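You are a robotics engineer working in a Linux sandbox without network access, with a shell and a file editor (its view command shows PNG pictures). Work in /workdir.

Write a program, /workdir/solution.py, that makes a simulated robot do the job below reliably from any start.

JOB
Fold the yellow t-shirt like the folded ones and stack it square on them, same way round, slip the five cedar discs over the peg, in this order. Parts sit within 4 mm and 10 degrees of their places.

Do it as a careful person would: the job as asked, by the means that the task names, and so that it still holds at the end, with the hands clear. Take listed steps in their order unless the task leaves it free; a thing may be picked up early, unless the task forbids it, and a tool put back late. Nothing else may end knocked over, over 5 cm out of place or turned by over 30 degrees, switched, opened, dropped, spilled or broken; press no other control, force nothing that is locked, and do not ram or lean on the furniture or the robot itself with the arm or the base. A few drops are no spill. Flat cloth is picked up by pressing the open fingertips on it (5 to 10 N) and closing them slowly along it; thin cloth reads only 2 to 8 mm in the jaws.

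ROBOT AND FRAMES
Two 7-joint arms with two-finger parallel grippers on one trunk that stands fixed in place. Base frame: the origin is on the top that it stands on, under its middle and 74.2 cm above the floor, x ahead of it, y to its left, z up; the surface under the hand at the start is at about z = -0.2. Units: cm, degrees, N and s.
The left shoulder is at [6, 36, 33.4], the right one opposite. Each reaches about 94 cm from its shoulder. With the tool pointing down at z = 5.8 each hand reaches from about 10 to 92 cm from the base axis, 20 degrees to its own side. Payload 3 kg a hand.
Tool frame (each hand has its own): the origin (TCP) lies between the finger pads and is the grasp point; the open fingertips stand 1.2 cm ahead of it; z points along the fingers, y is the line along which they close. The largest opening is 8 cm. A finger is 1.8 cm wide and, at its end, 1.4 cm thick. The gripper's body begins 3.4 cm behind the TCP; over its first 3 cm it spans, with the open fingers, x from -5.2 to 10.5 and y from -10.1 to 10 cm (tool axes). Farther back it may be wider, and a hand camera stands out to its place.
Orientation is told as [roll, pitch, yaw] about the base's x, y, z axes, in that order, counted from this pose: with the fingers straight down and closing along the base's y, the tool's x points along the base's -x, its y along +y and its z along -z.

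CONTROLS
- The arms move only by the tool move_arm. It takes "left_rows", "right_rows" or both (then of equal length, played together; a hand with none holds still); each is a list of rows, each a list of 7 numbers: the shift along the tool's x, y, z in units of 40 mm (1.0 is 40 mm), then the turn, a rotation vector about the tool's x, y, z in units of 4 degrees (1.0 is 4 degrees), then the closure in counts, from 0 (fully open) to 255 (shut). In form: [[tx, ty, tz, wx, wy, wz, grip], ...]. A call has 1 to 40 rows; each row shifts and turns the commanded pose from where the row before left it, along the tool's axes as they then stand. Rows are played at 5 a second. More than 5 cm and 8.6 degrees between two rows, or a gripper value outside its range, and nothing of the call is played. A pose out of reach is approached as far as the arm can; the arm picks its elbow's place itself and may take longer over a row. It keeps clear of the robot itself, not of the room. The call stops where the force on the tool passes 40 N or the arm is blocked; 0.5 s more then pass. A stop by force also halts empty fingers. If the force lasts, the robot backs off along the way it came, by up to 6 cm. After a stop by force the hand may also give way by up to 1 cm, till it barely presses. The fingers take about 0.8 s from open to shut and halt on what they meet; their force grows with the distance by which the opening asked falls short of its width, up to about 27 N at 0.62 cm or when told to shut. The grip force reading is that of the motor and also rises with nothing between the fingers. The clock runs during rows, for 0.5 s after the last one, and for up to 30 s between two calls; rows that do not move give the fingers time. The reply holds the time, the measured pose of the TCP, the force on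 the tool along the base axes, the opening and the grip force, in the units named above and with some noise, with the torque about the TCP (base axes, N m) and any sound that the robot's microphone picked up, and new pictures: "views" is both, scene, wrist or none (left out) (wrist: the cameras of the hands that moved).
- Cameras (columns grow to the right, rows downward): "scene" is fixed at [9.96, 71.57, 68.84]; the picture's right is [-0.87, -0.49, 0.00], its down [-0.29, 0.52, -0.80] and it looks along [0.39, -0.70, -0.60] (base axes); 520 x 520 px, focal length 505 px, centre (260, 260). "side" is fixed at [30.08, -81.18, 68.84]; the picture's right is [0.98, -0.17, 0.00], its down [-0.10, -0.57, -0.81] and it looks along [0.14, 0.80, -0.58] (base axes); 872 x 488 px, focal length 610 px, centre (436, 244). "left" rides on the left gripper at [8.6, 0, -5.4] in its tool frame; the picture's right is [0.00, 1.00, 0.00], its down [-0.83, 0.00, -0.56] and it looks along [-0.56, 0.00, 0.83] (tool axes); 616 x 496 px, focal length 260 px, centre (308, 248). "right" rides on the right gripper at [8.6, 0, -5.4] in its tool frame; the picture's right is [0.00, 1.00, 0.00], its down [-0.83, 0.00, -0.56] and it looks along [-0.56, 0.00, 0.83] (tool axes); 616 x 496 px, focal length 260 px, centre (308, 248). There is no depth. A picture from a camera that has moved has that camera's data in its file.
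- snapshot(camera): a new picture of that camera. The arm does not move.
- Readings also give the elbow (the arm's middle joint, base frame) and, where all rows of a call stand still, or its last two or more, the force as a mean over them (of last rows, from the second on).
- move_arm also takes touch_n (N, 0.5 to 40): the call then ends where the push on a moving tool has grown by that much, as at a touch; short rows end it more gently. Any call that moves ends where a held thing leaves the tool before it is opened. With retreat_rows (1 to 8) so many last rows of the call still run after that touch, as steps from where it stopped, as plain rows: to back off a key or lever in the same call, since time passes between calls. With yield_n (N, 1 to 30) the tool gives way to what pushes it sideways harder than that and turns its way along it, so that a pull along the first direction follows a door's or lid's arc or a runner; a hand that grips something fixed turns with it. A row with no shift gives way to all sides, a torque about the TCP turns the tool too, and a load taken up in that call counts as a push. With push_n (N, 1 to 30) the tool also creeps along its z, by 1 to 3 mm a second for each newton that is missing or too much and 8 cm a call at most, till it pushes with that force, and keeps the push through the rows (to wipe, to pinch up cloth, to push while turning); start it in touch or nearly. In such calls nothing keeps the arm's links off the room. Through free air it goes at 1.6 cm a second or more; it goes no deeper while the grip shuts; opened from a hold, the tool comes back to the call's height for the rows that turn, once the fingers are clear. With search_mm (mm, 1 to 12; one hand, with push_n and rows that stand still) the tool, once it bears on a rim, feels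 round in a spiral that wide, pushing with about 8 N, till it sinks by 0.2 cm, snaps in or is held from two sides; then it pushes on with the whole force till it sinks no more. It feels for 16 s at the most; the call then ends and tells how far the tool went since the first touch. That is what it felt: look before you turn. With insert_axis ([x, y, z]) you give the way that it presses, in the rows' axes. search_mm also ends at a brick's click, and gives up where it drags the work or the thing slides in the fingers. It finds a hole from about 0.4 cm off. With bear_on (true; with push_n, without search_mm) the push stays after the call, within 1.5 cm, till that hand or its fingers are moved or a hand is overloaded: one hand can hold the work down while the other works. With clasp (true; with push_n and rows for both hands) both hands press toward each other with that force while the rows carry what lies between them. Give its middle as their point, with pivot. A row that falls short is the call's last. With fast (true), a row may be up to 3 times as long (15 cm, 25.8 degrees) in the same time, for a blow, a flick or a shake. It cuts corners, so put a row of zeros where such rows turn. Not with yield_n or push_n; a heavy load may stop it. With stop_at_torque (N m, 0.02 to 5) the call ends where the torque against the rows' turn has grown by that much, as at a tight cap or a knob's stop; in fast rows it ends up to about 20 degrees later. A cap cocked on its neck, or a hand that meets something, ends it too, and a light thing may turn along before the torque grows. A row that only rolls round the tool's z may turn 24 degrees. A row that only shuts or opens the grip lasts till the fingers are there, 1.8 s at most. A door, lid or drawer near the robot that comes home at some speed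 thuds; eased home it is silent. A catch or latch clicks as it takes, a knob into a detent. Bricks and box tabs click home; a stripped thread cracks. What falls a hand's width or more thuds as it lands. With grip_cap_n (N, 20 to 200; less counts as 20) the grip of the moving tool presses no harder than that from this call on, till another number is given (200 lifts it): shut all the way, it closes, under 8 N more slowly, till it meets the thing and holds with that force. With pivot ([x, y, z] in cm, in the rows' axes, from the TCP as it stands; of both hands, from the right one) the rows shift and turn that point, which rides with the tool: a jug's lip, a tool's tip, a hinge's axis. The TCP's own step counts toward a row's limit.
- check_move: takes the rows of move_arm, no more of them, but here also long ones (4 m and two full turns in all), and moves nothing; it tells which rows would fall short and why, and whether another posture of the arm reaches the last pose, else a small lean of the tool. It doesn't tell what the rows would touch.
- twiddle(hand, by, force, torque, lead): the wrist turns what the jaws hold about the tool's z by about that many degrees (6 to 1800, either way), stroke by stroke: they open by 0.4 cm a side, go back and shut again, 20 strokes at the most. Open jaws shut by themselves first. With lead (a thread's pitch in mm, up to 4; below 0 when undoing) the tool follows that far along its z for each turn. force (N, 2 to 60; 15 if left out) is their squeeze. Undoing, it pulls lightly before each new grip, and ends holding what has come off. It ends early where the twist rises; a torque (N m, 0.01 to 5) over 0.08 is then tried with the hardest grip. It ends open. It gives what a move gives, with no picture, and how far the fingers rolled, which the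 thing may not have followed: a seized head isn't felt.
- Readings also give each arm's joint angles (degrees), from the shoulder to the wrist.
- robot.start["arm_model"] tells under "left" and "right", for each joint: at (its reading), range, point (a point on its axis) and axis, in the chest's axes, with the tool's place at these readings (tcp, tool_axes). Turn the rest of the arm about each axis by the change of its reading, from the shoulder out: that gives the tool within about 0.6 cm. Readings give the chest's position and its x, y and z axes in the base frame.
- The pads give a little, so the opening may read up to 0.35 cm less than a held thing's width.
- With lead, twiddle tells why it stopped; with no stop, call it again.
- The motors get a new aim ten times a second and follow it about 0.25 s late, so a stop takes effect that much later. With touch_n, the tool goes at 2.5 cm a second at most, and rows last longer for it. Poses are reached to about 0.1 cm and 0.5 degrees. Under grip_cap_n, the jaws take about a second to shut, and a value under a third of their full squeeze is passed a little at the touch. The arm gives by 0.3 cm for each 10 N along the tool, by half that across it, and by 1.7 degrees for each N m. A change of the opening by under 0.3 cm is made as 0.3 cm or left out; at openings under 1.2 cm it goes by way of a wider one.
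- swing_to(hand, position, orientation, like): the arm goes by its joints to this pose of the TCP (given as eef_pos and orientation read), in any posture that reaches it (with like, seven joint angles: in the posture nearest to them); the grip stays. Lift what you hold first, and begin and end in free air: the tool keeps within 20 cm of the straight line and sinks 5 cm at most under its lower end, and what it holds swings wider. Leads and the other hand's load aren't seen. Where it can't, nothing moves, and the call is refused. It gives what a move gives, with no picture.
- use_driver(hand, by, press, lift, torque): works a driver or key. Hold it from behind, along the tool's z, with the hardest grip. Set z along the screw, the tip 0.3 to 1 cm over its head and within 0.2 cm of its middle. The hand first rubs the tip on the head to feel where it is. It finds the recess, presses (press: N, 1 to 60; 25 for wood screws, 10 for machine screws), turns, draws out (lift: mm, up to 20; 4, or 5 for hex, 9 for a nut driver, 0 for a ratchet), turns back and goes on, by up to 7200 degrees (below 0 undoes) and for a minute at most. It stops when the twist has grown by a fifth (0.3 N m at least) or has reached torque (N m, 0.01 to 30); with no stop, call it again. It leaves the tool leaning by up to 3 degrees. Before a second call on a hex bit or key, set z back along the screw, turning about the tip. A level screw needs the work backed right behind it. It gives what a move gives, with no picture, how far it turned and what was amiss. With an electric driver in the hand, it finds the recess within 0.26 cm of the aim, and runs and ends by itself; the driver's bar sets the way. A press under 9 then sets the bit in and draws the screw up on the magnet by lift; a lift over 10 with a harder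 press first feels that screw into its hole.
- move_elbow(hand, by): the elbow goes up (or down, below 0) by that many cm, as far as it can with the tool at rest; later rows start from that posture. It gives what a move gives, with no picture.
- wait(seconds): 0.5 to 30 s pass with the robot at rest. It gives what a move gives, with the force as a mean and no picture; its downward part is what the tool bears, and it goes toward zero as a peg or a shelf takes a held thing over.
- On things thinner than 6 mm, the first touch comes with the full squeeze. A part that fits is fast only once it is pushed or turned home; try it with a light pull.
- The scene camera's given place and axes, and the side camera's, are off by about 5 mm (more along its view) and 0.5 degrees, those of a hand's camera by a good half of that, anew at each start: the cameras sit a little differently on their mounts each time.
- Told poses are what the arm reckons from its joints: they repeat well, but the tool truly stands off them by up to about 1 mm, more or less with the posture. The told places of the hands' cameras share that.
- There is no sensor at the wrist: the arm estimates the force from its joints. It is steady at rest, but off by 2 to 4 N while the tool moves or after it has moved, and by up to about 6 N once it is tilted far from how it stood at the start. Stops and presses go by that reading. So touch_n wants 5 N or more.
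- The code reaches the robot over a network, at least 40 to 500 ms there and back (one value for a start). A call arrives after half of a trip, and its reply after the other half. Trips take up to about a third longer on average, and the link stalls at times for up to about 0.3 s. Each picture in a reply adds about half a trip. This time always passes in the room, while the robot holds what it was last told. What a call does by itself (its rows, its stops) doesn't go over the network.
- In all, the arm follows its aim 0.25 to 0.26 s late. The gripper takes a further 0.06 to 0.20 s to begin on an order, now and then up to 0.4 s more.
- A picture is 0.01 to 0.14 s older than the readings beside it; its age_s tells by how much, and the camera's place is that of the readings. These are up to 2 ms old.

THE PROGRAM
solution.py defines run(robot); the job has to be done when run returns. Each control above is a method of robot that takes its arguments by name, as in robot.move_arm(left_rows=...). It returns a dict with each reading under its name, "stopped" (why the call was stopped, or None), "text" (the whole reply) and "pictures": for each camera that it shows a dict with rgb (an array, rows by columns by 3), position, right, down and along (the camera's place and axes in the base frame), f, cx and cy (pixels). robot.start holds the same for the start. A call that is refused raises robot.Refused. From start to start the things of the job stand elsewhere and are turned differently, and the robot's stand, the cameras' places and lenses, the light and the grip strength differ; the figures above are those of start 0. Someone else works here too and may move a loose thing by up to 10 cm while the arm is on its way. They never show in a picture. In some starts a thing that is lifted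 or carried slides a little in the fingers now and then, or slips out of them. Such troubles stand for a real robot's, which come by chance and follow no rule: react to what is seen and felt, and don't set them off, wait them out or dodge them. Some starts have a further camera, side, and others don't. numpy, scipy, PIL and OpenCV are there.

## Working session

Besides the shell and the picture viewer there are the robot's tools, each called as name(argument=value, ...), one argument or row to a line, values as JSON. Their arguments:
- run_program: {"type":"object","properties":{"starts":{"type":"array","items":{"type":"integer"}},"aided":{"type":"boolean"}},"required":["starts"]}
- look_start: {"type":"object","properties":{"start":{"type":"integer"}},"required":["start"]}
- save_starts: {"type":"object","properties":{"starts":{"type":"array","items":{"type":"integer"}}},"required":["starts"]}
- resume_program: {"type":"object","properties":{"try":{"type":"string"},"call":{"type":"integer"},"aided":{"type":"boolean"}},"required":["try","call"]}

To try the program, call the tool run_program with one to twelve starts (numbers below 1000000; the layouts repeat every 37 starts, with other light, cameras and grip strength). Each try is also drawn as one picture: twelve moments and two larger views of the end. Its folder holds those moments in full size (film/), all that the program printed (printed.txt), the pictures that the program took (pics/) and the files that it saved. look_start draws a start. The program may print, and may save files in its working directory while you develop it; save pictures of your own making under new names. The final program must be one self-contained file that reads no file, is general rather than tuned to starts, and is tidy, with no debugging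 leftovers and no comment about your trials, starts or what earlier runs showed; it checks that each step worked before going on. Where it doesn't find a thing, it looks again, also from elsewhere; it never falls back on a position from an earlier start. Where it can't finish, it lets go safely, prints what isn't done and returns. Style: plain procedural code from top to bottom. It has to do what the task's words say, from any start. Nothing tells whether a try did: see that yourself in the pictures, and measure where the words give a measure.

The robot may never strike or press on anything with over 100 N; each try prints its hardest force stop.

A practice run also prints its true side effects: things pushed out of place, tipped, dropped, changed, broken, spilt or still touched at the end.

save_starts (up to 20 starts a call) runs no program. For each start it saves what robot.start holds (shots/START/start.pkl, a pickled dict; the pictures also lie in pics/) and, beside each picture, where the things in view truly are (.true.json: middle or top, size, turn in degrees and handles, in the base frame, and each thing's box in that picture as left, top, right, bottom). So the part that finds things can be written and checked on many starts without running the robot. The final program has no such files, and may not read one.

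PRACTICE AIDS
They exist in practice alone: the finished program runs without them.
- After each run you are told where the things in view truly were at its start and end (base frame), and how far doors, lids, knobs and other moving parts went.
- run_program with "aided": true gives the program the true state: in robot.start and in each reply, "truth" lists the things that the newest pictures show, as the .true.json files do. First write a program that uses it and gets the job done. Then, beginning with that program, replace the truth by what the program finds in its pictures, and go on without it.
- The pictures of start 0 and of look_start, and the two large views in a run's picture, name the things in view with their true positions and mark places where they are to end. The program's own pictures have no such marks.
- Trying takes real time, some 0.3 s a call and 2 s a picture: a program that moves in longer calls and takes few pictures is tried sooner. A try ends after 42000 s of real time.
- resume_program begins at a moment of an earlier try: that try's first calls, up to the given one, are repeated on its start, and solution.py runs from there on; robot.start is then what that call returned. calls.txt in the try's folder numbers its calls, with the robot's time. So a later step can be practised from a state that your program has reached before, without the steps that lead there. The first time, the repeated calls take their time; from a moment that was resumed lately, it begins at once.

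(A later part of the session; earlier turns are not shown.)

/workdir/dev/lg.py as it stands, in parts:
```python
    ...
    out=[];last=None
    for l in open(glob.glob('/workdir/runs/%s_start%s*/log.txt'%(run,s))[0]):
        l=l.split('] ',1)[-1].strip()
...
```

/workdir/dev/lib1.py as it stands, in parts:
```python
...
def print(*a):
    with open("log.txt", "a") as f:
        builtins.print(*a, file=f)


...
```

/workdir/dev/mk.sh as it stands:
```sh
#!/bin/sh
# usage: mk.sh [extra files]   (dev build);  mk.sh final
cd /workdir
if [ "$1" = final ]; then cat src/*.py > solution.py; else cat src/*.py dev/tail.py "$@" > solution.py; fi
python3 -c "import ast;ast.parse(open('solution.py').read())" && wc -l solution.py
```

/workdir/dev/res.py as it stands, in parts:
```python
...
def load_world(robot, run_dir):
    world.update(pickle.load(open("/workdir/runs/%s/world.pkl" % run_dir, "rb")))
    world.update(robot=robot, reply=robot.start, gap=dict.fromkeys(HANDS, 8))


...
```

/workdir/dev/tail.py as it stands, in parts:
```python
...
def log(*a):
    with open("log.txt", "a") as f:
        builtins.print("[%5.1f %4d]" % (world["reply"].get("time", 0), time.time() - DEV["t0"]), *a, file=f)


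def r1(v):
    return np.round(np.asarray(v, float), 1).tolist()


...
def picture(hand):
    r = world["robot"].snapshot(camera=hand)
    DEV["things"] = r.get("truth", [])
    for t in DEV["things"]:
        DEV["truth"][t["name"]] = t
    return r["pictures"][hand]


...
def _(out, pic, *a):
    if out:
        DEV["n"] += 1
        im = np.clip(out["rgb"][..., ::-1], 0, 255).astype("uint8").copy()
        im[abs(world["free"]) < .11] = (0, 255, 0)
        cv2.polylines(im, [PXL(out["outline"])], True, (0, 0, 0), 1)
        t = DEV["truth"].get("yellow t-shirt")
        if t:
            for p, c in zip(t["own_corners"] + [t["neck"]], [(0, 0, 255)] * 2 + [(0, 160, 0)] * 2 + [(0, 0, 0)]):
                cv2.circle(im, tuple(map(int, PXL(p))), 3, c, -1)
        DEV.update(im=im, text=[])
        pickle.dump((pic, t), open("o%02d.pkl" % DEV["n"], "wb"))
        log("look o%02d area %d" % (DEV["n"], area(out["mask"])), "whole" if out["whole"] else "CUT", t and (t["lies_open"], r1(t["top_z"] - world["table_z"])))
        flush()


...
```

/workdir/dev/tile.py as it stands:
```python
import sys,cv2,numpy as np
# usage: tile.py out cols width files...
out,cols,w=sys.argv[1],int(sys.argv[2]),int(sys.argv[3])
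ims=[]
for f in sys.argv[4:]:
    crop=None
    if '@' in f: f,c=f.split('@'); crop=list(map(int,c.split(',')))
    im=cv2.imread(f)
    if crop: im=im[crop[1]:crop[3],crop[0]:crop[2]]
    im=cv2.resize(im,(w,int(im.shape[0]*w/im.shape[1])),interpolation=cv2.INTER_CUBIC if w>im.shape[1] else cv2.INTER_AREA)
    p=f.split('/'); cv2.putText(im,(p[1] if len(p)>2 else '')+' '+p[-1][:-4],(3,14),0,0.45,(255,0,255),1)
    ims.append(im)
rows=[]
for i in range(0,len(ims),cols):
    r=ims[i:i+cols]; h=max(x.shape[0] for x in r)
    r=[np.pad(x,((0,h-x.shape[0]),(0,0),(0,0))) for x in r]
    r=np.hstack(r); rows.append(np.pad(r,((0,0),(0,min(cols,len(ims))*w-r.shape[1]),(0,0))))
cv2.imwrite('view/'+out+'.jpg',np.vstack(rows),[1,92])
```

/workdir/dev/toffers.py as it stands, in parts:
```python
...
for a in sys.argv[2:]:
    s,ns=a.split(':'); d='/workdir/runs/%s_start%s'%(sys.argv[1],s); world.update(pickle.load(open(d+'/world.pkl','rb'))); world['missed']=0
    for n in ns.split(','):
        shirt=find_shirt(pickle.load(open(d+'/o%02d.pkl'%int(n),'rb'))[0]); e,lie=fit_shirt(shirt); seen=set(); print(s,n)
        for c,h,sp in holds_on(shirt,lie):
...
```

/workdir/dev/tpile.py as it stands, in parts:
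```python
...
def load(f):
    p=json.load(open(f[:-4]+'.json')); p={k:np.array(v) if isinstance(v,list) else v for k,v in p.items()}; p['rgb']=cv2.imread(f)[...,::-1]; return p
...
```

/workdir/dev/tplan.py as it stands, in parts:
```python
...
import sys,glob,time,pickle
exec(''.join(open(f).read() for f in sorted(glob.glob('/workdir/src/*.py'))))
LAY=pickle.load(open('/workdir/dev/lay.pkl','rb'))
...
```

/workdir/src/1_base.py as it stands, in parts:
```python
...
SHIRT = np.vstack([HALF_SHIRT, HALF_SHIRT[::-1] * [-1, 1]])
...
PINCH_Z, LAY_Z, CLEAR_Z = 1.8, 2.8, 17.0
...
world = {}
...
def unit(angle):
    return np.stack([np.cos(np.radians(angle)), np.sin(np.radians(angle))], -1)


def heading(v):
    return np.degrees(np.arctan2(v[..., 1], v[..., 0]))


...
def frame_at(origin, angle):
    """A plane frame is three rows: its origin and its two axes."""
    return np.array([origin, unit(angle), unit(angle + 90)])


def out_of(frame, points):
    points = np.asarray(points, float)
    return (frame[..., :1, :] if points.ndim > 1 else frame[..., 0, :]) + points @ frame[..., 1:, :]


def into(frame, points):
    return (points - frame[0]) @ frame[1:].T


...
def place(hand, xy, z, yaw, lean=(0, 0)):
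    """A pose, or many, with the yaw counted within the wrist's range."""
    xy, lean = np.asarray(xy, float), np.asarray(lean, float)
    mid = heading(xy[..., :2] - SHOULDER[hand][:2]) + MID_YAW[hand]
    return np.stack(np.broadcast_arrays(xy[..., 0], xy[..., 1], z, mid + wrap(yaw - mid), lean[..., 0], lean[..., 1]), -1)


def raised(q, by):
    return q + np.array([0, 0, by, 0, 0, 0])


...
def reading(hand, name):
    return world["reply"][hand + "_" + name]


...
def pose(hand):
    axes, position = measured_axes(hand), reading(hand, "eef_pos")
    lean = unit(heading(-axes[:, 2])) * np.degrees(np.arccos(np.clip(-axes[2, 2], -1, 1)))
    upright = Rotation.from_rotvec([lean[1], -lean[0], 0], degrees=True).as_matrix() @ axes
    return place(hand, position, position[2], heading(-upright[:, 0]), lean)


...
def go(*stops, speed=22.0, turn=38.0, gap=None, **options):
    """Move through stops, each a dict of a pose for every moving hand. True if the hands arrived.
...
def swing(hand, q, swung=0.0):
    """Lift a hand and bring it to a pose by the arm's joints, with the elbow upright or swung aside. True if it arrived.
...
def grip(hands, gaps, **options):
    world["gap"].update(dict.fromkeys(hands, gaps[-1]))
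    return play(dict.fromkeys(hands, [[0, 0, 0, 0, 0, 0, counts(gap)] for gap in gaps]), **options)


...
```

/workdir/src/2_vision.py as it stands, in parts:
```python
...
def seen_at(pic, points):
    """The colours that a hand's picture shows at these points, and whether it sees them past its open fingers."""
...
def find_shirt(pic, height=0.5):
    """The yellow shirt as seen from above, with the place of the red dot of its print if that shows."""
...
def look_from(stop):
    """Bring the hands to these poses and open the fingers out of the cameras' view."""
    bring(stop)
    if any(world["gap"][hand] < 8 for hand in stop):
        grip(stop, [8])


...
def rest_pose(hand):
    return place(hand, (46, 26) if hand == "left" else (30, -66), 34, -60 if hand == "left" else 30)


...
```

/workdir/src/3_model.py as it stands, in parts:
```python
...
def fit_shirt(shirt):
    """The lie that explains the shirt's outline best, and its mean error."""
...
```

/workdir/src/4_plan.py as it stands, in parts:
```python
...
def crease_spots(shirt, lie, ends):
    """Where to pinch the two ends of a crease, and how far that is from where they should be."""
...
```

```bash
cd /workdir && cat > dev/zoom.py <<'E'
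# zoom.py out cols run:start:n ...  -> rectified views (8 px/cm) around the shirt
import sys,pickle,glob,numpy as np,cv2
exec(''.join(open(f).read() for f in sorted(glob.glob('/workdir/src/*.py'))))
ims=[]
for a in sys.argv[3:]:
    run,s,ns=a.split(':')
    d=glob.glob('/workdir/runs/%s_start%s*'%(run,s))[0]
    world.update(pickle.load(open(d+'/world.pkl','rb')))
    for n in ns.split(','):
        pic,t=pickle.load(open(d+'/o%02d.pkl'%int(n),'rb'))
        c=np.array(t['own_corners']); neck=np.array(t['neck'])
        mid=np.array(t['centre'][:2]); ang=heading(neck[:2]-c[:2,:2].mean(0))
        h=0.5 if t['centre'][2]-world['table_z']<3.5 else 6
        if h>1: ang=heading(-world['pile']['frame'][1])
        f=frame_at(mid,ang); S=8
        g=out_of(f,np.stack(np.meshgrid(np.arange(26,-26,-1/S),np.arange(24,-24,-1/S),indexing='ij'),-1))
        im=np.clip(seen_at(pic,np.dstack([g,np.full(g.shape[:2],world['table_z']+h)]))[0],0,255).astype('uint8')[...,::-1].copy()
        for p,col in zip(list(c)+[neck],[(0,0,255)]*2+[(0,160,0)]*2+[(0,0,0)]):
            q=into(f,p[:2]); cv2.circle(im,(int((24-q[1])*S),int((26-q[0])*S)),3,col,-1)
        cv2.putText(im,'%s o%s'%(s,n),(3,14),0,.5,(255,0,0),1)
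        ims.append(im)
k=int(sys.argv[2])
while len(ims)%k: ims.append(0*ims[0])
cv2.imwrite('/workdir/view/%s.jpg'%sys.argv[1],np.vstack([np.hstack(ims[i:i+k]) for i in range(0,len(ims),k)]),[1,90])
E
python3 dev/zoom.py z 4 025:407:8,9 025:424:7,12,14 025:413:9,10 025:416:7; ls runs/025_start407 runs/025_start407/film; grep -n "stretched\|pinch" runs/025_start407/log.txt | cut -c1-200
```

```text
runs/025_start407:
calls.txt
film
film.png
final1.png
log.txt
m03.pkl
m04.pkl
m05.pkl
m07.pkl
m08.pkl
m09.pkl
o01.pkl
o01.png
o02.pkl
o02.png
o03.pkl
o03.png
o04.pkl
o04.png
o05.pkl
o05.png
o06.pkl
o06.png
o07.pkl
o07.png
o08.pkl
o08.png
o09.pkl
o09.png
o10.pkl
o10.png
pics
printed.txt
solution.py
world.pkl

runs/025_start407/film:
00_0s.png
01_19s.png
02_37s.png
03_69s.png
04_92s.png
05_113s.png
06_140s.png
07_173s.png
08_213s.png
09_270s.png
10_323s.png
11_356s.png
6:[ 51.9   85]    pinch True [('right', 0.3, 35.4, 1.4, 6.5)]
11:[ 89.4  282]    pinch True [('left', 0.39, 37.1, 1.3, 7.5), ('right', 0.28, 30.3, 1.4, 6.6)]
12:[ 95.8  347]    stretched to 48.9 of 51.7 [[1.0, -1.4, -0.9], [-1.4, 4.4, -0.3]]
17:[141.0  584]    pinch True [('left', 0.21, 25.3, 1.5, 6.8), ('right', 0.75, 4.7, 1.7, 7.4)]
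18:[146.8  641]    stretched to 50.1 of 52.2 [[1.5, -2.8, -0.5], [-1.3, 3.9, 0.6]]
22:[188.5  798]    pinch True [('left', 0.23, 37.0, 1.3, 6.4), ('right', 0.21, 30.7, 1.6, 7.3)]
23:[194.3  849]    stretched to 39.3 of 39.4 [[1.0, -2.2, -1.7], [-0.4, 3.1, 0.0]]
28:[237.1  991]    pinch True [('left', 0.22, 29.3, 1.6, 6.9), ('right', 0.28, 30.8, 1.6, 5.9)]
29:[243.2 1037]    stretched to 40.0 of 40.0 [[-0.1, -0.2, -1.2], [-0.2, 1.1, 0.9]]
32:[275.3 1141]    pinch True [('left', 0.23, 22.5, 1.4, 6.3), ('right', 0.22, 30.2, 1.6, 6.7)]
36:[324.7 1370]    pinch True [('left', 0.51, 33.6, 1.6, 7.4), ('right', 0.84, 3.6, 1.7, 7.3)]
37:[337.1 1547]    remark: ['right hand short: row 2 (row 2: the arm is stretched; short by 0.7 cm and 0.0 degrees)'] [2.48, 2.45] [[32, 41, -31, 103, 38, 60, -103], [27, 82, 33, 29, -10, 74, -61]]
38:[339.5 1574]    remark: ['right hand short: row 1 (row 1: the arm is stretched; short by 0.7 cm and 0.0 degrees)'] [2.48, 2.45] [[32, 41, -31, 103, 38, 60, -103], [26, 82, 33, 30, -10, 73, -61]]
39:[341.8 1600]    remark: ['right hand short: row 1 (row 1: the arm is stretched; short by 0.6 cm and 0.0 degrees)'] [2.48, 2.45] [[31, 42, -31, 103, 38, 60, -103], [27, 82, 32, 28, -9, 74, -61]]
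```

View /workdir/view/z.jpg

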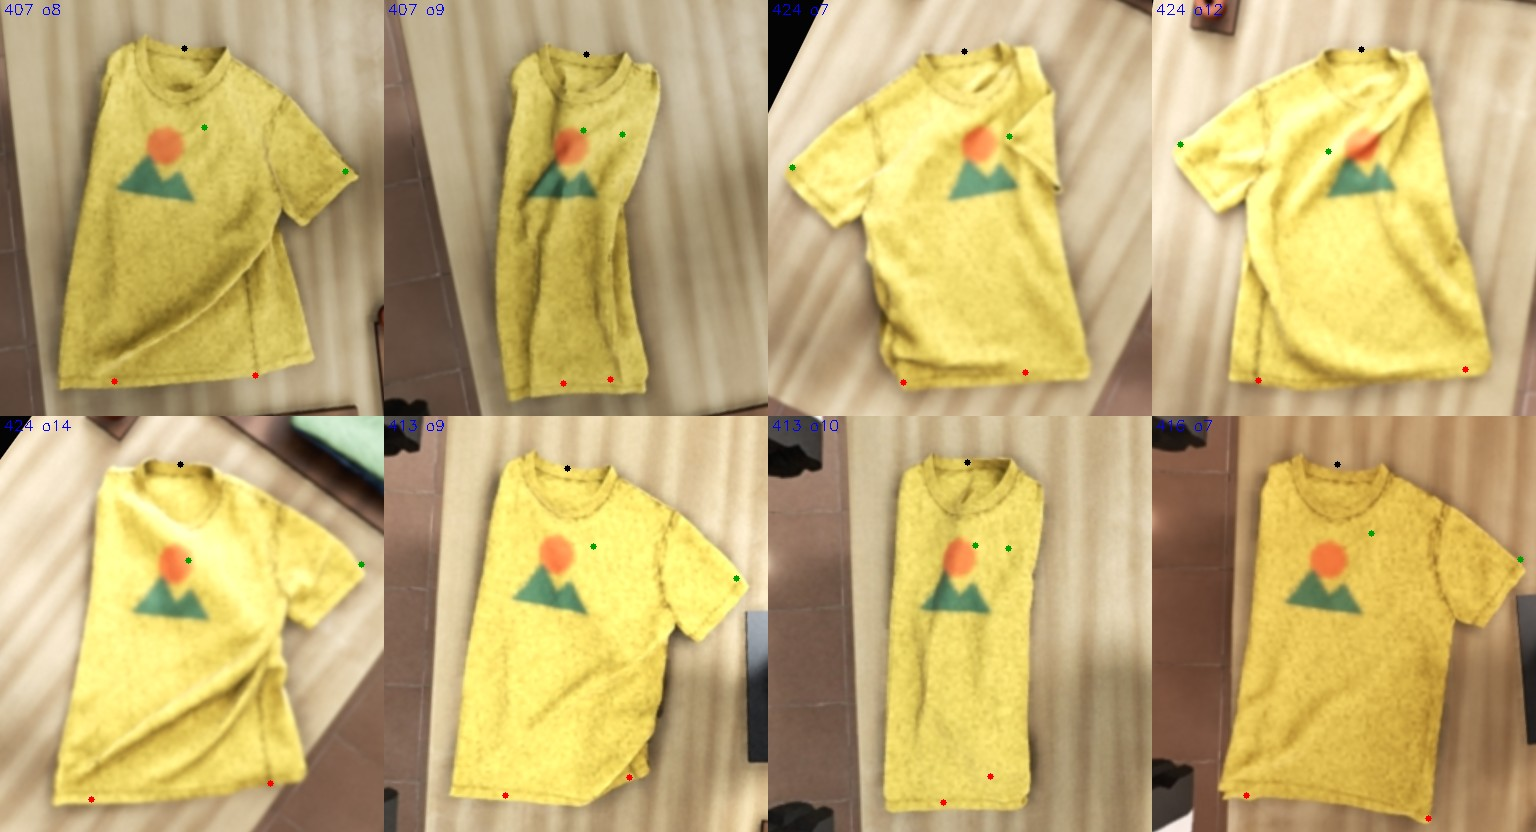

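```bash
cd /workdir && cat > dev/pl.py <<'E'
import sys,re,glob
for run in sys.argv[1:]:
  for d in sorted(glob.glob('/workdir/runs/%s_start*'%run)):
    out=[];k=None
    for l in open(d+'/log.txt'):
        l=l.split('] ',1)[-1].strip()
        if l.startswith('look'): o=l.split()[1]
        if l.startswith('MOVE'): k=l.split()[1]+('X' if re.search(r'run 2[01] ',l) else '')
        if l.startswith('pinch') and k and k[:4] in('crea','fold'):
            v=eval(l.split(' ',2)[2]); out.append('%s %s '%(o,k[:9])+'/'.join('%.2f(%d)'%(x[1],x[2]) for x in v)); k=None
    print(d[-3:],' | '.join(out))
E
python3 dev/pl.py 025 024; sed -n 1,5p runs/025_start407/calls.txt; grep -n "" runs/025_start407/calls.txt | sed -n 84,100p | cut -c1-220
```

```text
407 o07 crease-1R 0.22(29)/0.28(30) | o08 fold 0.23(22)/0.22(30) | o09 foldX 0.51(33)/0.84(3)
409 o06 crease+1L 0.28(38)/0.20(37) | o08 crease-1L 0.28(39)/0.21(39) | o09 fold 0.30(38)/0.22(39) | o10 foldX 0.41(39)/0.75(10)
413 o08 crease-1R 0.21(27)/0.29(36) | o09 fold 0.32(27)/0.21(33) | o10 foldX 6.99(0)/6.99(0)
416 o06 crease-1R 0.19(39)/0.31(38) | o07 fold 0.22(38)/0.28(38) | o11 crease-1R 0.22(25)/0.34(30) | o12 fold 0.19(38)/0.31(39) | o13 foldX 0.65(9)/0.84(20)
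420 o07 crease-1R 0.30(32)/0.30(31) | o08 fold 0.22(32)/0.23(31) | o09 foldX 0.47(32)/1.02(31)
421 o08 crease+1L 0.34(21)/0.37(23) | o09 fold 0.34(23)/0.22(23) | o10 foldX 1.02(22)/0.66(3)
424 o06 crease+1L 0.22(13)/0.25(13) | o07 fold 0.58(2)/0.18(18) | o11 crease+1L 0.25(20)/0.22(19) | o13 crease-1L 0.32(20)/0.22(19)
428 o06 crease+1L 0.23(30)/0.21(31) | o07 fold 0.28(29)/0.22(24) | o08 foldX 0.80(37)/0.77(7)
431 
435 o07 crease-1R 0.29(43)/0.30(43) | o08 fold 0.34(34)/0.32(43) | o09 foldX 0.70(8)/0.84(15)
436 o06 crease+1L 0.35(31)/0.22(30) | o08 crease-1R 0.22(26)/0.38(10) | o09 fold 0.26(30)/0.26(31) | o10 foldX 0.70(8)/0.64(4)
439 o09 crease-1R 0.32(20)/0.29(22) | o10 fold 0.40(23)/0.32(23) | o11 foldX 0.72(7)/0.86(8)
407 o07 crease+1L 0.21(28)/0.28(36) | o09 fold 0.30(26)/0.40(14) | o10 foldX 0.85(11)/0.62(28)
409 o06 crease+1L 0.20(37)/0.21(37) | o07 fold 0.33(36)/0.18(39) | o08 foldX 0.47(39)/0.37(39)
413 
416 
420 o06 crease+1L 0.23(29)/0.14(27) | o08 crease-1L 0.31(32)/0.22(32) | o09 fold 0.00(6)/0.35(3) | o10 crease+1L 0.00(7)/0.32(32) | o11 crease+1L 0.00(22)/0.32(31) | o12 crease+1L 0.00(21)/0.34(31)
421 o09 crease-1R 0.22(23)/0.30(23) | o10 fold 0.70(2)/0.26(20) | o11 foldX 0.83(8)/0.78(6)
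424 
428 o07 crease+1R 0.24(30)/0.19(35) | o09 fold 0.17(39)/0.28(36) | o10 foldX 0.92(39)/0.50(35)
431 
435 
436 
439 o07 crease-1R 0.40(23)/0.29(22) | o08 fold 0.22(23)/0.32(22) | o09 foldX 0.47(22)/0.83(20)
1 1.8 s swing_to
2 4.5 s swing_to
3 4.8 s snapshot
4 7.1 s swing_to
5 9.4 s swing_to
84:84 233.7 s move_arm
85:85 237.1 s move_arm
86:86 241.0 s move_arm
87:87 243.2 s move_arm
88:88 246.8 s move_arm
89:89 248.4 s move_arm
90:90 250.5 s move_arm
91:91 251.8 s move_arm
92:92 255.4 s swing_to
93:93 258.7 s swing_to
94:94 260.2 s move_arm
95:95 260.6 s snapshot
96:96 265.6 s swing_to
97:97 267.8 s swing_to
98:98 269.6 s move_arm
99:99 272.0 s move_arm
100:100 275.3 s move_arm
```

```bash
cd /workdir && python3 dev/zoom.py z 4 025:420:8,9,10 025:439:10,11,12 025:409:7,9 025:421:9 025:428:7 025:436:7 025:435:8
```

```text
(no output)
```

View /workdir/view/z.jpg

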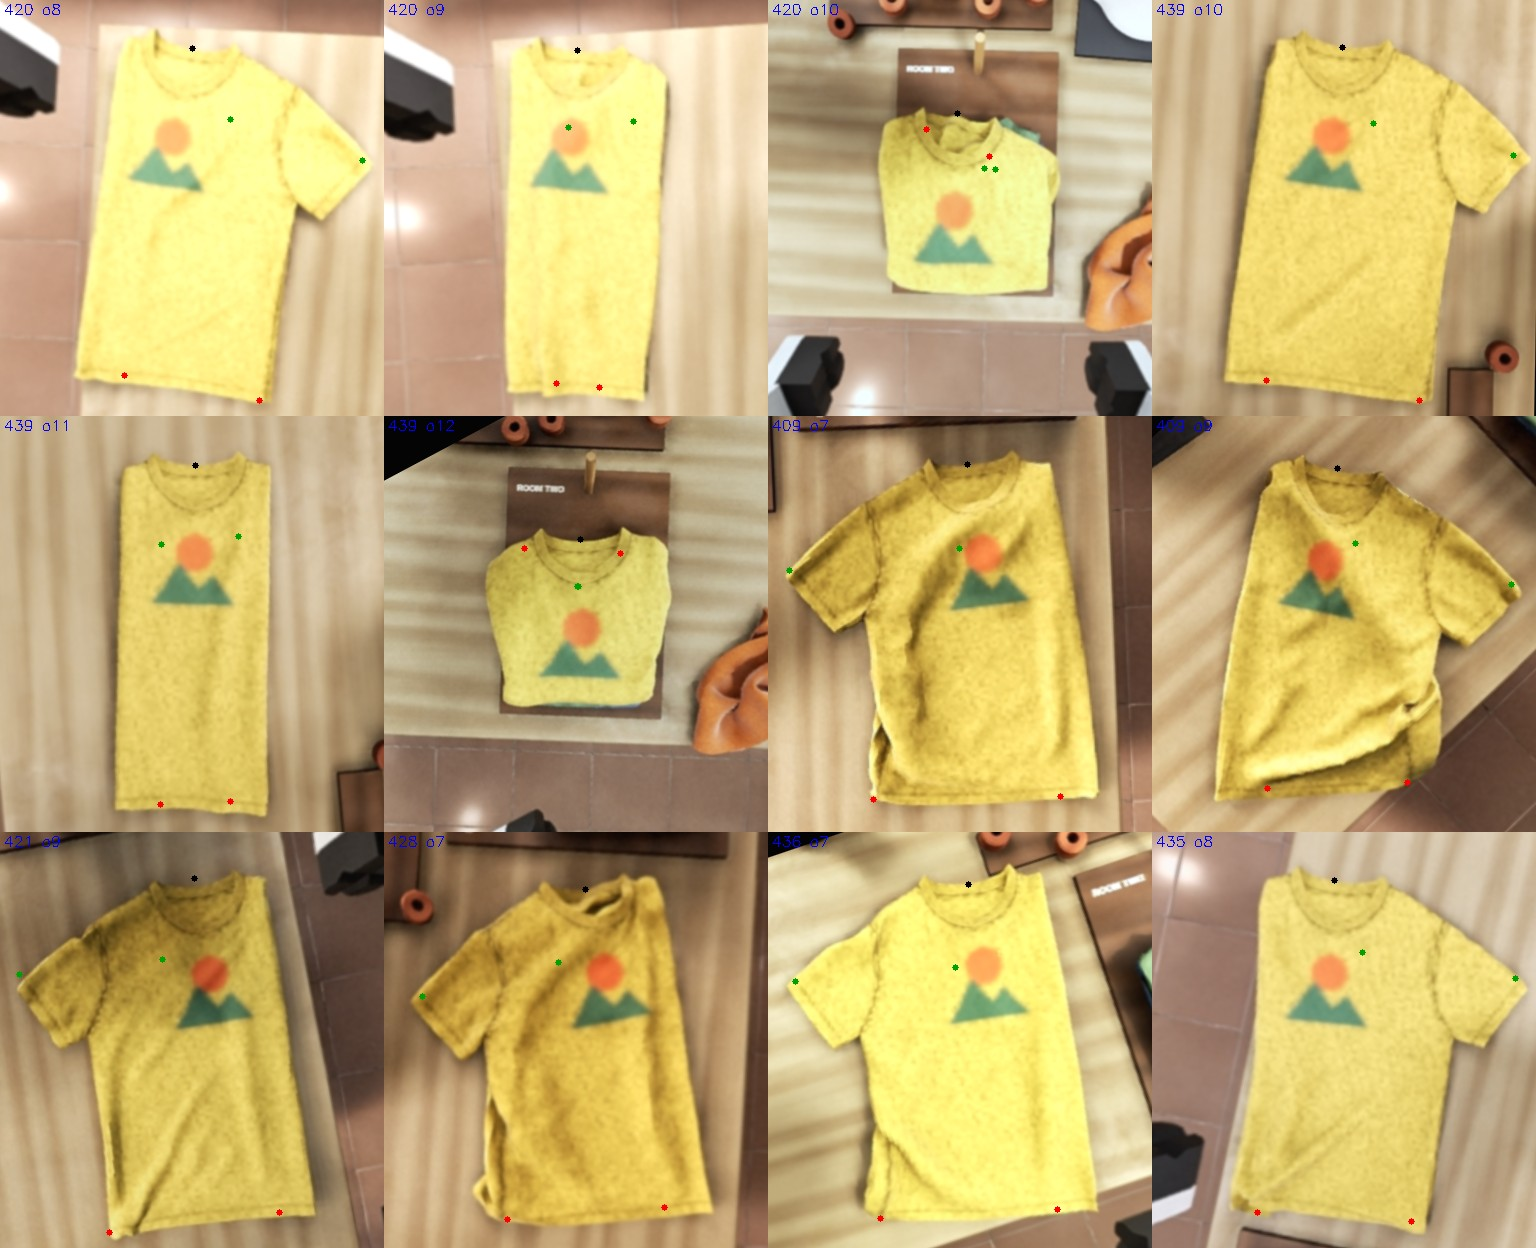

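```bash
cd /workdir
grep -h "REFUSED" runs/025_start*/log.txt | cut -c14-260; echo; grep -A8 "MOVE fold cost 26" runs/025_start416/log.txt | cut -c1-420; echo; grep -A3 "MOVE fold cost 2309" runs/025_start413/log.txt | cut -c1-300; echo; grep "remark\|MOVE" runs/025_start436/log.txt | cut -c1-330 | head -24; cat dev/res.py dev/r1.py
```

```text
   REFUSED [32.1, -41.6, 16.6] [0.0, -14.4, -9.6] it found no way there; nothing moved
   REFUSED [32.1, -41.6, 16.6] [0.0, -14.4, -9.6] it found no way there; nothing moved
   REFUSED [32.1, -41.6, 16.6] [0.0, -14.4, -9.6] it found no way there; nothing moved
   REFUSED [33.2, -40.0, 16.7] [-0.0, -20.0, -10.6] it found no way there; nothing moved
   REFUSED [33.2, -40.0, 16.7] [-0.0, -20.0, -10.6] it found no way there; nothing moved
   REFUSED [33.2, -40.0, 16.7] [-0.0, -20.0, -10.6] it found no way there; nothing moved
   REFUSED [34.5, -35.1, 16.7] [-0.0, -20.0, -3.3] it found no way there; nothing moved
   REFUSED [28.2, -30.8, 16.2] [0.0, -14.6, -37.2] it found no way there; nothing moved
   REFUSED [28.2, -30.8, 16.2] [0.0, -14.6, -37.2] it found no way there; nothing moved
   REFUSED [28.2, -30.8, 16.2] [0.0, -14.6, -37.2] it found no way there; nothing moved
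   REFUSED [18.2, -25.4, 17.0] [0.0, -10.3, -121.0] it found no way there; nothing moved
   REFUSED [18.2, -25.4, 17.0] [0.0, -10.3, -121.0] it found no way there; nothing moved
   REFUSED [18.2, -25.4, 17.0] [0.0, -10.3, -121.0] it found no way there; nothing moved
   REFUSED [38.6, -45.1, 41.2] [0.0, 24.2, -11.0] it found no way there; nothing moved
   REFUSED [37.0, -38.2, 16.6] [-0.0, -20.0, -5.0] it found no way there; nothing moved
   REFUSED [46.0, 26.0, 34.0] [0.0, 0.0, -60.0] it found no way there; nothing moved
   REFUSED [36.7, -24.1, 40.9] [0.0, 24.2, -30.0] it found no way there; nothing moved
   REFUSED [35.2, -35.6, 16.1] [0.0, -15.1, -42.7] it found no way there; nothing moved
   REFUSED [35.2, -35.6, 16.1] [0.0, -15.1, -42.7] it found no way there; nothing moved
   REFUSED [35.2, -35.6, 16.1] [0.0, -15.1, -42.7] it found no way there; nothing moved
   REFUSED [25.6, -26.8, 16.1] [0.0, -7.7, -20.2] it found no way there; nothing moved
   REFUSED [25.6, -26.8, 16.1] [0.0, -7.7, -20.2] it found no way there; nothing moved
   REFUSED [25.6, -26.8, 16.1] [0.0, -7.7, -20.2] it found no way there; nothing moved
   REFUSED [37.1, -37.6, 16.1] [-0.0, -20.0, -8.1] it found no way there; nothing moved
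   REFUSED [37.1, -37.6, 16.1] [-0.0, -20.0, -8.1] it found no way there; nothing moved
   REFUSED [37.1, -37.6, 16.1] [-0.0, -20.0, -8.1] it found no way there; nothing moved

[321.8 1437]  MOVE fold cost 26 (169>84) run 20 Llim0.3@2 Lpole1.3@0 arms0.9@4 [-23, 20, 31, 19, -13, 17, 0, 1, -8, 20, 22, 14, -5, 17, 0, 0]
[321.8 1438]    REFUSED [33.2, -40.0, 16.7] [-0.0, -20.0, -10.6] it found no way there; nothing moved
[328.6 1442]    REFUSED [33.2, -40.0, 16.7] [-0.0, -20.0, -10.6] it found no way there; nothing moved
[332.4 1444]    REFUSED [33.2, -40.0, 16.7] [-0.0, -20.0, -10.6] it found no way there; nothing moved
[338.5 1448]    remark: ['stopped in row 23 (left hand): the arm was blocked (arm near the other arm)'] [8.0, 7.97] [[59, 51, 21, 70, -41, 58, 82], [-5, 7, -5, 134, 1, 59, -180]]
[338.5 1448]    GO FAILED {'left': ([33.2, -40.0, 16.7, -10.6, -19.7, 3.7], [33.6, -37.4, 17.2, -10.6, -19.3, 3.1], -1.8, [18.8, 9.3, 47.2])}
[338.5 1448]    SWING FAILED left [33.2, -40.0, 16.7, -10.6, -19.7, 3.7] -1.8 stopped in row 23 (left hand): the arm was blocked (arm near the other arm); the commanded pose is now the measured one
[338.5 1448]    give_up_hold False
[338.5 1448]    stack_on_pile False

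[426.2 1757]  MOVE fold cost 2309 (170>87) run 20 Llim-8.8@1 Lreach-0.3@2 arms-0.6@4 [-24, 14, 29, 17, 3, 15, 11, 6, -7, 20, 22, 13, -24, 9, -2, -2]
[426.2 1758]    REFUSED [32.1, -41.6, 16.6] [0.0, -14.4, -9.6] it found no way there; nothing moved
[433.3 1762]    REFUSED [32.1, -41.6, 16.6] [0.0, -14.4, -9.6] it found no way there; nothing moved
[437.5 1765]    REFUSED [32.1, -41.6, 16.6] [0.0, -14.4, -9.6] it found no way there; nothing moved

[ 48.8   69]    remark: ['stopped in row 6 (right hand): the force on the tool passed its limit at 42 N (the readings are from after the stop)'] [8.0, 0.54] [[15, -24, -1, 142, 0, 62, -46], [-1, 17, 4, 162, 44, 15, -173]]
[ 69.7  324]  MOVE sleeves+1L cost 2 (117>129) run -33 Lpole1.3@11 [-5, 9, 14, 8, -1, 17, 10, 5, 22, 16, 14, 18, -1, 15, -2, -2]
[123.3  509]    remark: ["left hand short: row 9 (row 9: the arm would meet the robot's body; short by 1.1 cm and 0.0 degrees)"] [0.22, 0.32] [[35, 34, 54, 132, -63, 53, 102], [-36, 6, 11, 159, 40, 31, -188]]
[126.1  543]    remark: ["left hand short: row 3 (row 3: the arm would meet the robot's body; short by 0.8 cm and 0.0 degrees)"] [0.22, 0.32] [[41, 58, 60, 117, -77, 71, 110], [-42, 15, 7, 159, 44, 27, -204]]
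[128.4  560]    remark: ["left hand short: row 1 (row 1: the arm would meet the robot's body; short by 3.2 cm and 0.0 degrees)"] [3.01, 3.04] [[40, 58, 60, 117, -77, 72, 110], [-42, 8, 4, 159, 37, 32, -198]]
[130.7  571]    remark: ["left hand short: row 1 (row 1: the arm would meet the robot's body; short by 3.2 cm and 0.0 degrees)"] [3.01, 3.04] [[55, 44, 43, 118, -62, 56, 105], [-42, 8, 4, 159, 36, 32, -198]]
[132.9  586]    remark: ["left hand short: row 1 (row 1: the arm would meet the robot's body; short by 3.2 cm and 0.0 degrees)"] [3.01, 3.04] [[41, 58, 60, 117, -77, 71, 110], [-42, 8, 4, 159, 37, 32, -198]]
[146.3  608]  MOVE diagonal-1R cost 2 (152>98) run -33  [0, 14, 14, 11, 0, 16, 4, -2, -12, 17, 15, 16, 0, 12, -18, -13]
[180.4  778]    remark: ['right hand short: row 2 (row 2: joint 4 at its end (1 is at the shoulder); short by 3.1 cm and 0.0 degrees)'] [3.01, 2.98] [[156, 16, -64, 171, 31, -6, -17], [4, -1, -41, 174, 85, 23, -188]]
[182.4  780]    remark: ['right hand short: row 1 (row 1: joint 4 at its end (1 is at the shoulder); short by 3.0 cm and 0.0 degrees)'] [3.01, 2.98] [[157, 16, -65, 170, 31, -6, -17], [4, -1, -41, 174, 85, 23, -188]]
[184.4  781]    remark: ['right hand short: row 1 (row 1: joint 4 at its end (1 is at the shoulder); short by 3.0 cm and 0.0 degrees)'] [3.01, 2.98] [[157, 17, -65, 170, 31, -5, -17], [4, -2, -41, 174, 84, 23, -188]]
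[185.6  782]    remark: ['left hand short: row 1 (row 1: joint 1 at its end (1 is at the shoulder); short by 1.8 cm and 0.0 degrees)', 'right hand short: row 1 (row 1: joint 4 at its end (1 is at the shoulder); short by 3.4 cm and 0.0 degrees)'] [3.01, 2.98] [[164, 18, -67, 168, 52, -2, -33], [4, -2, -41, 174, 84, 23, -187]]
[188.4  784]    remark: ['left hand short: row 1 (row 1: joint 1 at its end (1 is at the shoulder); short by 1.8 cm and 0.0 degrees)', 'right hand short: row 1 (row 1: joint 4 at its end (1 is at the shoulder); short by 3.5 cm and 0.0 degrees)'] [3.01, 2.98] [[164, 19, -67, 168, 52, -2, -33], [4, -2, -41, 174, 84, 23, -187]]
[191.2  786]    remark: ['left hand short: row 1 (row 1: joint 1 at its end (1 is at the shoulder); short by 1.8 cm and 0.0 degrees)', 'right hand short: row 1 (row 1: joint 4 at its end (1 is at the shoulder); short by 3.5 cm and 0.0 degrees)'] [3.01, 2.98] [[164, 19, -67, 168, 52, -2, -34], [4, -2, -41, 174, 84, 23, -187]]
[203.7  801]  MOVE edge-1L cost 3 (-35>133) run -42  [-7, 13, 10, 9, 5, 17, -21, -11, 7, -3, -2, 13, 26, 17, 2, 0]
[238.6  986]    remark: ['left hand short: row 1 (row 1: the arm would meet the other arm; short by 1.3 cm and 0.0 degrees)', 'right hand short: row 1 (row 1: the arm would meet the other arm; short by 3.6 cm and 0.0 degrees)'] [3.04, 3.01] [[39, 38, 59, 122, -58, 58, 56], [41, -30, -92, 170, -30, 27, -154]]
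[241.5  988]    remark: ['left hand short: row 1 (row 1: the arm would meet the other arm; short by 0.7 cm and 0.0 degrees)', 'right hand short: row 1 (row 1: the arm would meet the other arm; short by 2.5 cm and 0.0 degrees)', 'stopped in row 1 (left hand): the arm was blocked (arm near the other arm)'] [3.04, 3.01] [[41, 36, 5
[242.7  989]    remark: ['left hand short: row 1 (row 1: the arm would meet the other arm; short by 2.1 cm and 0.0 degrees)'] [3.04, 3.01] [[40, 36, 56, 122, -55, 56, 54], [41, -30, -92, 170, -30, 27, -154]]
[244.6  993]    remark: ['left hand short: row 1 (row 1: the arm would meet the other arm; short by 2.1 cm and 0.0 degrees)'] [3.04, 3.01] [[40, 36, 56, 122, -55, 56, 54], [41, -30, -92, 170, -30, 27, -154]]
[246.8  995]    remark: ['left hand short: row 1 (row 1: the arm would meet the other arm; short by 1.4 cm and 0.0 degrees)'] [3.04, 3.01] [[28, 52, 73, 121, -70, 72, 61], [41, -30, -92, 170, -30, 27, -154]]
[257.8 1017]  MOVE crease+1L cost 15 (132>141) run 34 Rtip0.9@14 [0, 10, 25, 11, 6, 13, 0, 0, 11, 15, 15, 14, 0, 17, 0, 0]
[299.1 1255]    remark: ["left hand short: row 2 (row 2: the arm would meet the robot's body; short by 1.2 cm and 0.0 degrees)"] [3.04, 3.01] [[132, -28, -117, 163, -92, 9, 64], [8, 42, 16, 92, -8, 68, -116]]
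[299.9 1256]    remark: ["left hand short: row 1 (row 1: the arm would meet the robot's body; short by 4.3 cm and 0.0 degrees)"] [3.04, 3.01] [[132, -28, -117, 163, -92, 9, 64], [7, 39, 17, 93, -7, 72, -116]]
[302.3 1257]    remark: ["left hand short: row 1 (row 1: the arm would meet the robot's body; short by 4.0 cm and 0.0 degrees)"] [3.04, 3.01] [[149, -16, -131, 165, -79, -4, 57], [7, 39, 17, 92, -7, 72, -116]]


# ---- resume harness
def load_world(robot, run_dir):
    world.update(pickle.load(open("/workdir/runs/%s/world.pkl" % run_dir, "rb")))
    world.update(robot=robot, reply=robot.start, gap=dict.fromkeys(HANDS, 8))


def snap(*cams):
    for c in cams:
        try:
            picture(c)
        except Exception as e:
            log("no", c)
    t = DEV["truth"].get("yellow t-shirt")
    if t:
        c = np.array(t["own_corners"])
        log("   hem apart %.1f sleeves apart %.1f" % (length(c[0] - c[1]), length(c[2] - c[3])), "z", r1(c[:, 2]), "gaps", [(reading(h, "finger_gap"), reading(h, "finger_force")) for h in HANDS])


def final_look():
    pile = world["pile"]["frame"]
    look_from({"left": eye_pose("left", out_of(pile, (0, 0)), 36, heading(pile[1]), 6), "right": rest_pose("right")})
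    s = find_shirt(picture("left"), 6)
    f, size = box_of(s["outline"], heading(pile[1]))
    t = DEV["truth"].get("yellow t-shirt")
    log("FINAL", r1(into(pile, f[0])), r1(wrap(heading(f[1]) - heading(pile[1]))), r1(size), "fill %.2f" % (area(s["mask"]) / size.prod()), t and {k: t[k] for k in ("size", "top_z") if k in t}, t and r1(into(pile, np.array(t["own_corners"] + [t["neck"]])[:, :2])))


def run(robot):
    load_world(robot, "010_start%d" % START)
    shirt = find_shirt(picture("right"))
    c = CELLS[shirt["mask"]].mean(0)
    strip, size = box_of(shirt["outline"], heading(shirt["dot"] - c) - 90)
    log("strip", r1(size))
    depth = 22.9
    INSET, OPEN, PUSH = 4.2, 7.0, 6
    spots = out_of(strip, [(s * (size[0] / 2 - INSET), size[1] / 2 - depth - 0.3) for s in (1, -1)])
    pile = world["pile"]["frame"]
    frame = np.array([out_of(pile, (depth / 2 - 1.0, 0.3)), pile[2], -pile[1]])
    apart = length(spots[0] - spots[1]) - 0.2
    stops = lay_stops(frame, apart, depth + 1, depth, PILE_TOP)
    stop = pair(*spots, PINCH_Z + 0.2)[0]
    above = {hand: raised(q, 8) for hand, q in stop.items()}
    wide = {"left": above["left"] + np.r_[6 * unit(heading(spots[0] - spots[1])), 0, 0, 0, 0], "right": above["right"]}
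    travel({"left": (2 * pose("left") + wide["left"]) / 3, "right": above["right"]}, wide, gap=OPEN)
    go(above, stop)
    grip(stop, [OPEN] * 3 + list(np.linspace(OPEN, 0, 10)[1:]) + [0] * 4, push_n=PUSH)
    log("pinch", [(reading(h, "finger_gap"), reading(h, "finger_force"), round(pose(h)[2] - world["table_z"], 2)) for h in stop])
    go(pair(*spots, 12)[0])
    snap("left", "right", "side")
    go(pair(*spots, depth + PILE_TOP + 8)[0], {h: raised(q, 4) for h, q in stops[0].items()})
    snap("left", "right", "side", "scene")
    go(*stops, speed=14)
    let_go(HANDS, 3)
    final_look()
```

```bash
cd /workdir && R=runs/025_start; ls ${R}435/pics | tail -3; python3 dev/tile.py st 4 470 ${R}431/o0[56789].png ${R}431/o1[01].png ${R}439/o0[67].png ${R}413/o0[56].png $(ls ${R}435/pics/*left.png | tail -1)
```

```text
164_right.png
182_left.json
182_left.png
```

View /workdir/view/st.jpg

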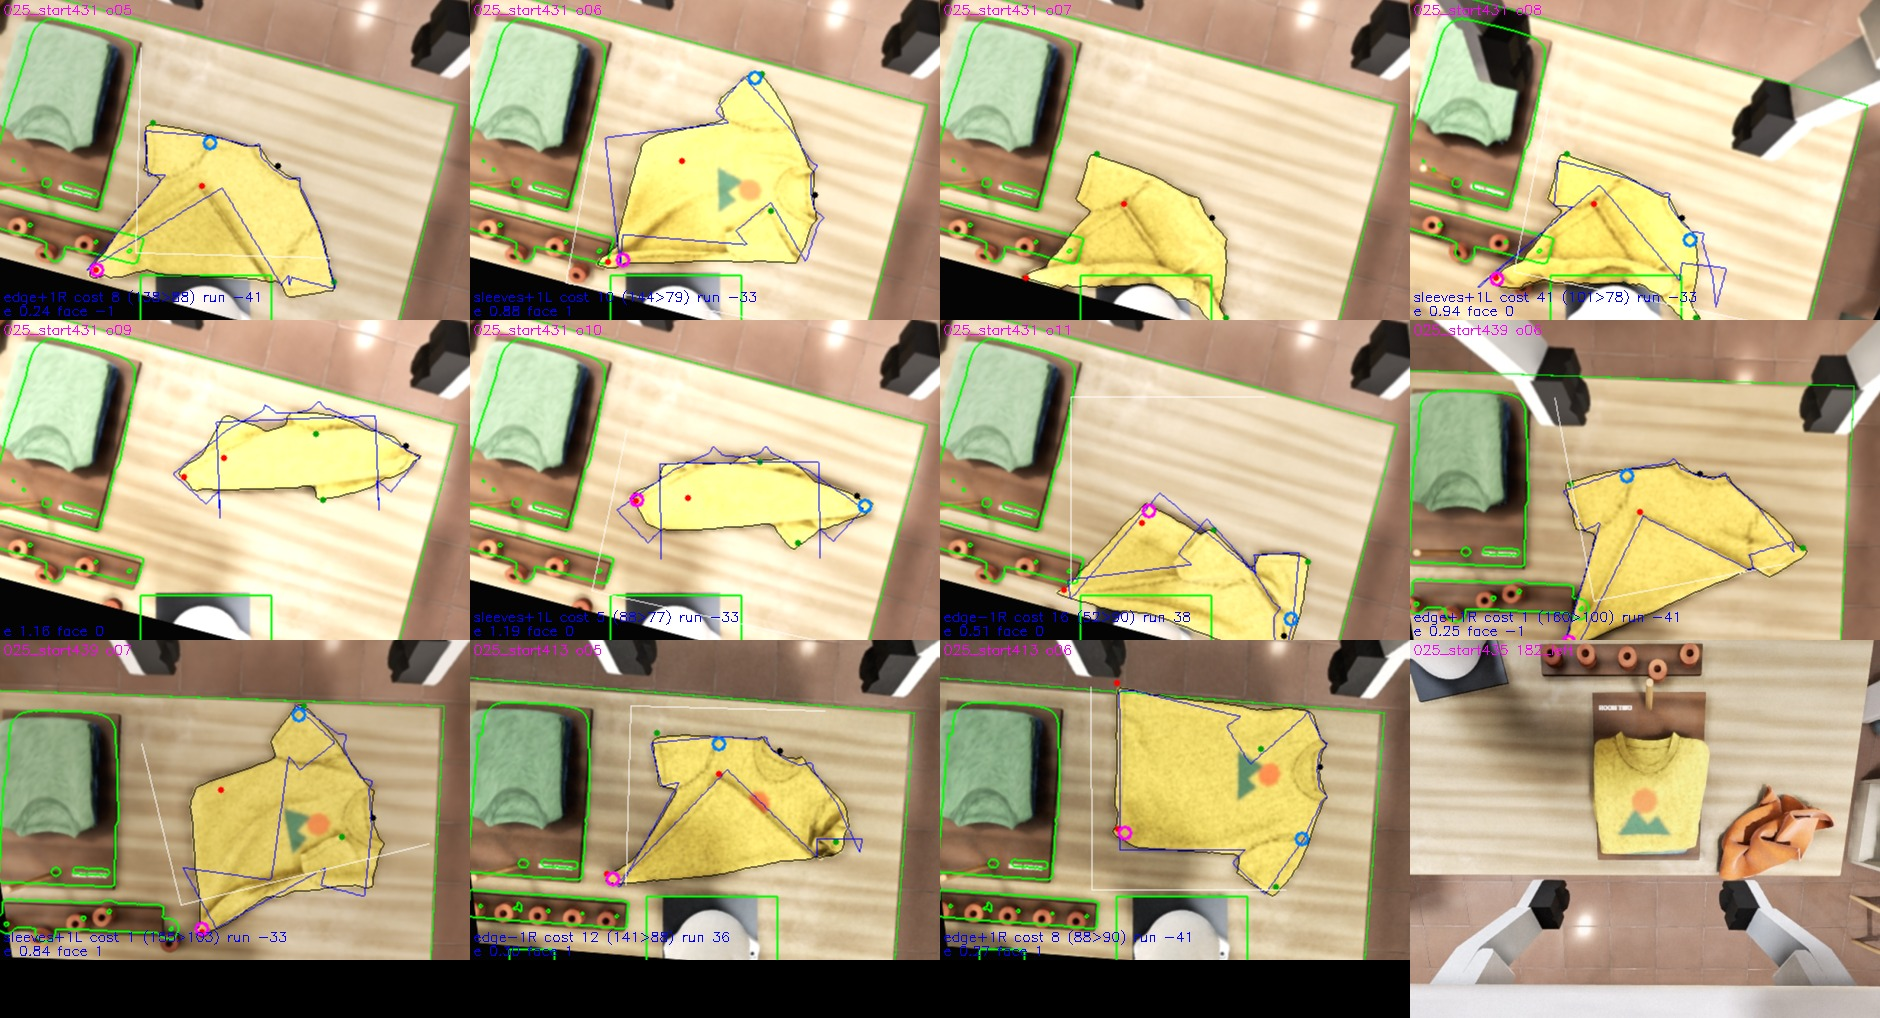

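```bash
cd /workdir && sed -n 76,84p runs/025_start407/calls.txt; grep -n "o07\|o06" runs/025_start407/log.txt; grep -n "o11" runs/025_start439/log.txt; grep -n snapshot runs/025_start439/calls.txt | tail -4
cat > dev/r7.py <<'E'


def run(robot):
    load_world(robot, "025_start407")
    shirt = find_shirt(picture("right"))
    error, lie = fit_shirt(shirt)
    look_from({"right": rest_pose("right")})
    out = lie[2] - 90
    first = True
    for i, (u, w, F, lean, inset) in enumerate([(-8, 3, 6.5, 15, 1.3), (0, 4.5, 6.5, 15, 1.3), (8, 6, 6.5, 15, 1.3),
                                                (-8, 3, 11, 15, 1.3), (0, 3, 6.5, 0, 1.3), (8, 3, 6.5, 15, 2.6),
                                                (-8, 4.5, 11, 15, 1.3), (0, 4.5, 6.5, 0, 2.3), (8, 4.5, 4, 15, 1.3),
                                                (-8, 6, 6.5, 15, 1.3), (0, 6, 10, 5, 2), (8, 4.5, 6.5, 15, 1.3)]):
        spot = crease_spots(shirt, lie, np.array([(u, 1.3), (u, 37.)]))[0, :2] - (inset - 1.3) * unit(out)
        q = place("left", spot, world["table_z"] + PINCH_Z, out + 180, lean * unit(out))
        if first:
            swing("left", raised(q, 14)); first = False
        go({"left": raised(q, 3)}, gap=w)
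        go({"left": raised(q, lean / 80 - 0.35)}, speed=2.4, touch_n=9)
        closing = np.linspace(w, 0, int(w / 0.75) + 1)
        grip(["left"], [w] * 2 + list(closing) + [0], push_n=F)
        a = (reading("left", "finger_gap"), reading("left", "finger_force"), r1(pose("left")[2] - world["table_z"]))
        go({"left": raised(pose("left"), 4.5)}, speed=10)
        p = picture("left")
        cv2.imwrite("p%02d.png" % i, p["rgb"][230:480, 150:470, ::-1])
        log(i, (u, w, F, lean, inset), a, reading("left", "finger_gap"), reading("left", "finger_force"))
        go({"left": raised(q, 0.2)}, speed=10)
        grip(["left"], [0, 0] + list(closing[::-1]) + [w + 1], push_n=4)
        go({"left": raised(q, 3)})
E
dev/mk.sh dev/res.py dev/r7.py
```

```text
76 212.5 s swing_to
77 214.2 s move_arm
78 214.6 s snapshot
79 216.9 s swing_to
80 217.4 s snapshot
81 227.2 s swing_to
82 229.7 s swing_to
83 231.4 s move_arm
84 233.7 s move_arm
24:[214.2  939] look o06 area 1292 CUT (0.85, 2.5)
25:[216.9  942] look o07 area 1297 whole (0.85, 2.5)
65:[390.3 1526] look o11 area 822 whole (0.54, 2.2)
162:162 390.4 s snapshot
179:179 441.1 s snapshot
180:180 441.3 s snapshot
181:181 441.4 s snapshot
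1748 solution.py
```

resume_program(
  try="025_start407",
  call=79,
  aided=true,
)

```text
start 407: the program ran to its end; ended at 442 s after 99 calls; force stops 0; side effects: none; picture: runs/026_start407/film.png
truly, at the start (base frame, cm): yellow t-shirt middle [60.0, -36.0, 2.5], its own corners (two of the hem, then the upper outer ends) [[56.8, -37.1, 0.3], [59.3, -37.8, -0.4], [65.7, -44.7, -0.4], [57.5, -26.0, -0.4]], the middle of its top edge [64.4, -34.4, -0.4], 21% lying open; cedar disc middle [30.3, -2.8, 0.9], turned 84.0 degrees; cedar disc middle [28.7, 7.2, 1.1], turned 96.0 degrees; cedar disc middle [28.0, 13.8, 1.1], turned 96.0 degrees; cedar disc middle [27.4, 20.4, 1.1], turned 96.0 degrees; cedar disc middle [22.7, 29.6, 0.8], turned 67.0 degrees; folded green t-shirt middle [55.0, 21.5, 3.4], turned 97.0 degrees; folded blue t-shirt middle [55.0, 22.4, 1.3], turned 94.0 degrees; washing board middle [50.8, 21.6, 4.3], turned 96.0 degrees; orange towel middle [59.0, 49.4, 2.0], its own corners [[58.5, 57.5, 0.0], [49.4, 46.6, 0.9], [68.5, 45.3, -0.2], [55.1, 55.1, 4.8]], 24% lying open; cedar board middle [28.0, 13.8, -0.1], turned 96.0 degrees
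truly, at the end (base frame, cm): yellow t-shirt middle [45.1, -31.3, 0.0], its own corners (two of the hem, then the upper outer ends) [[46.1, -6.6, -0.4], [24.2, -16.0, 0.3], [45.5, -40.8, 1.0], [66.9, -31.0, -0.4]], the middle of its top edge [51.5, -50.6, -0.4], 81% lying open; cedar disc middle [30.3, -2.8, 0.9], turned 85.0 degrees; cedar disc middle [28.6, 7.2, 1.1], turned 96.0 degrees; cedar disc middle [28.0, 13.8, 1.1], turned 96.0 degrees; cedar disc middle [27.3, 20.4, 1.1], turned 96.0 degrees; cedar disc middle [22.7, 29.6, 0.8], turned 67.0 degrees; cedar board middle [27.9, 13.8, -0.1], turned 96.0 degrees; washing board middle [50.8, 21.6, 4.3], turned 96.0 degrees
```

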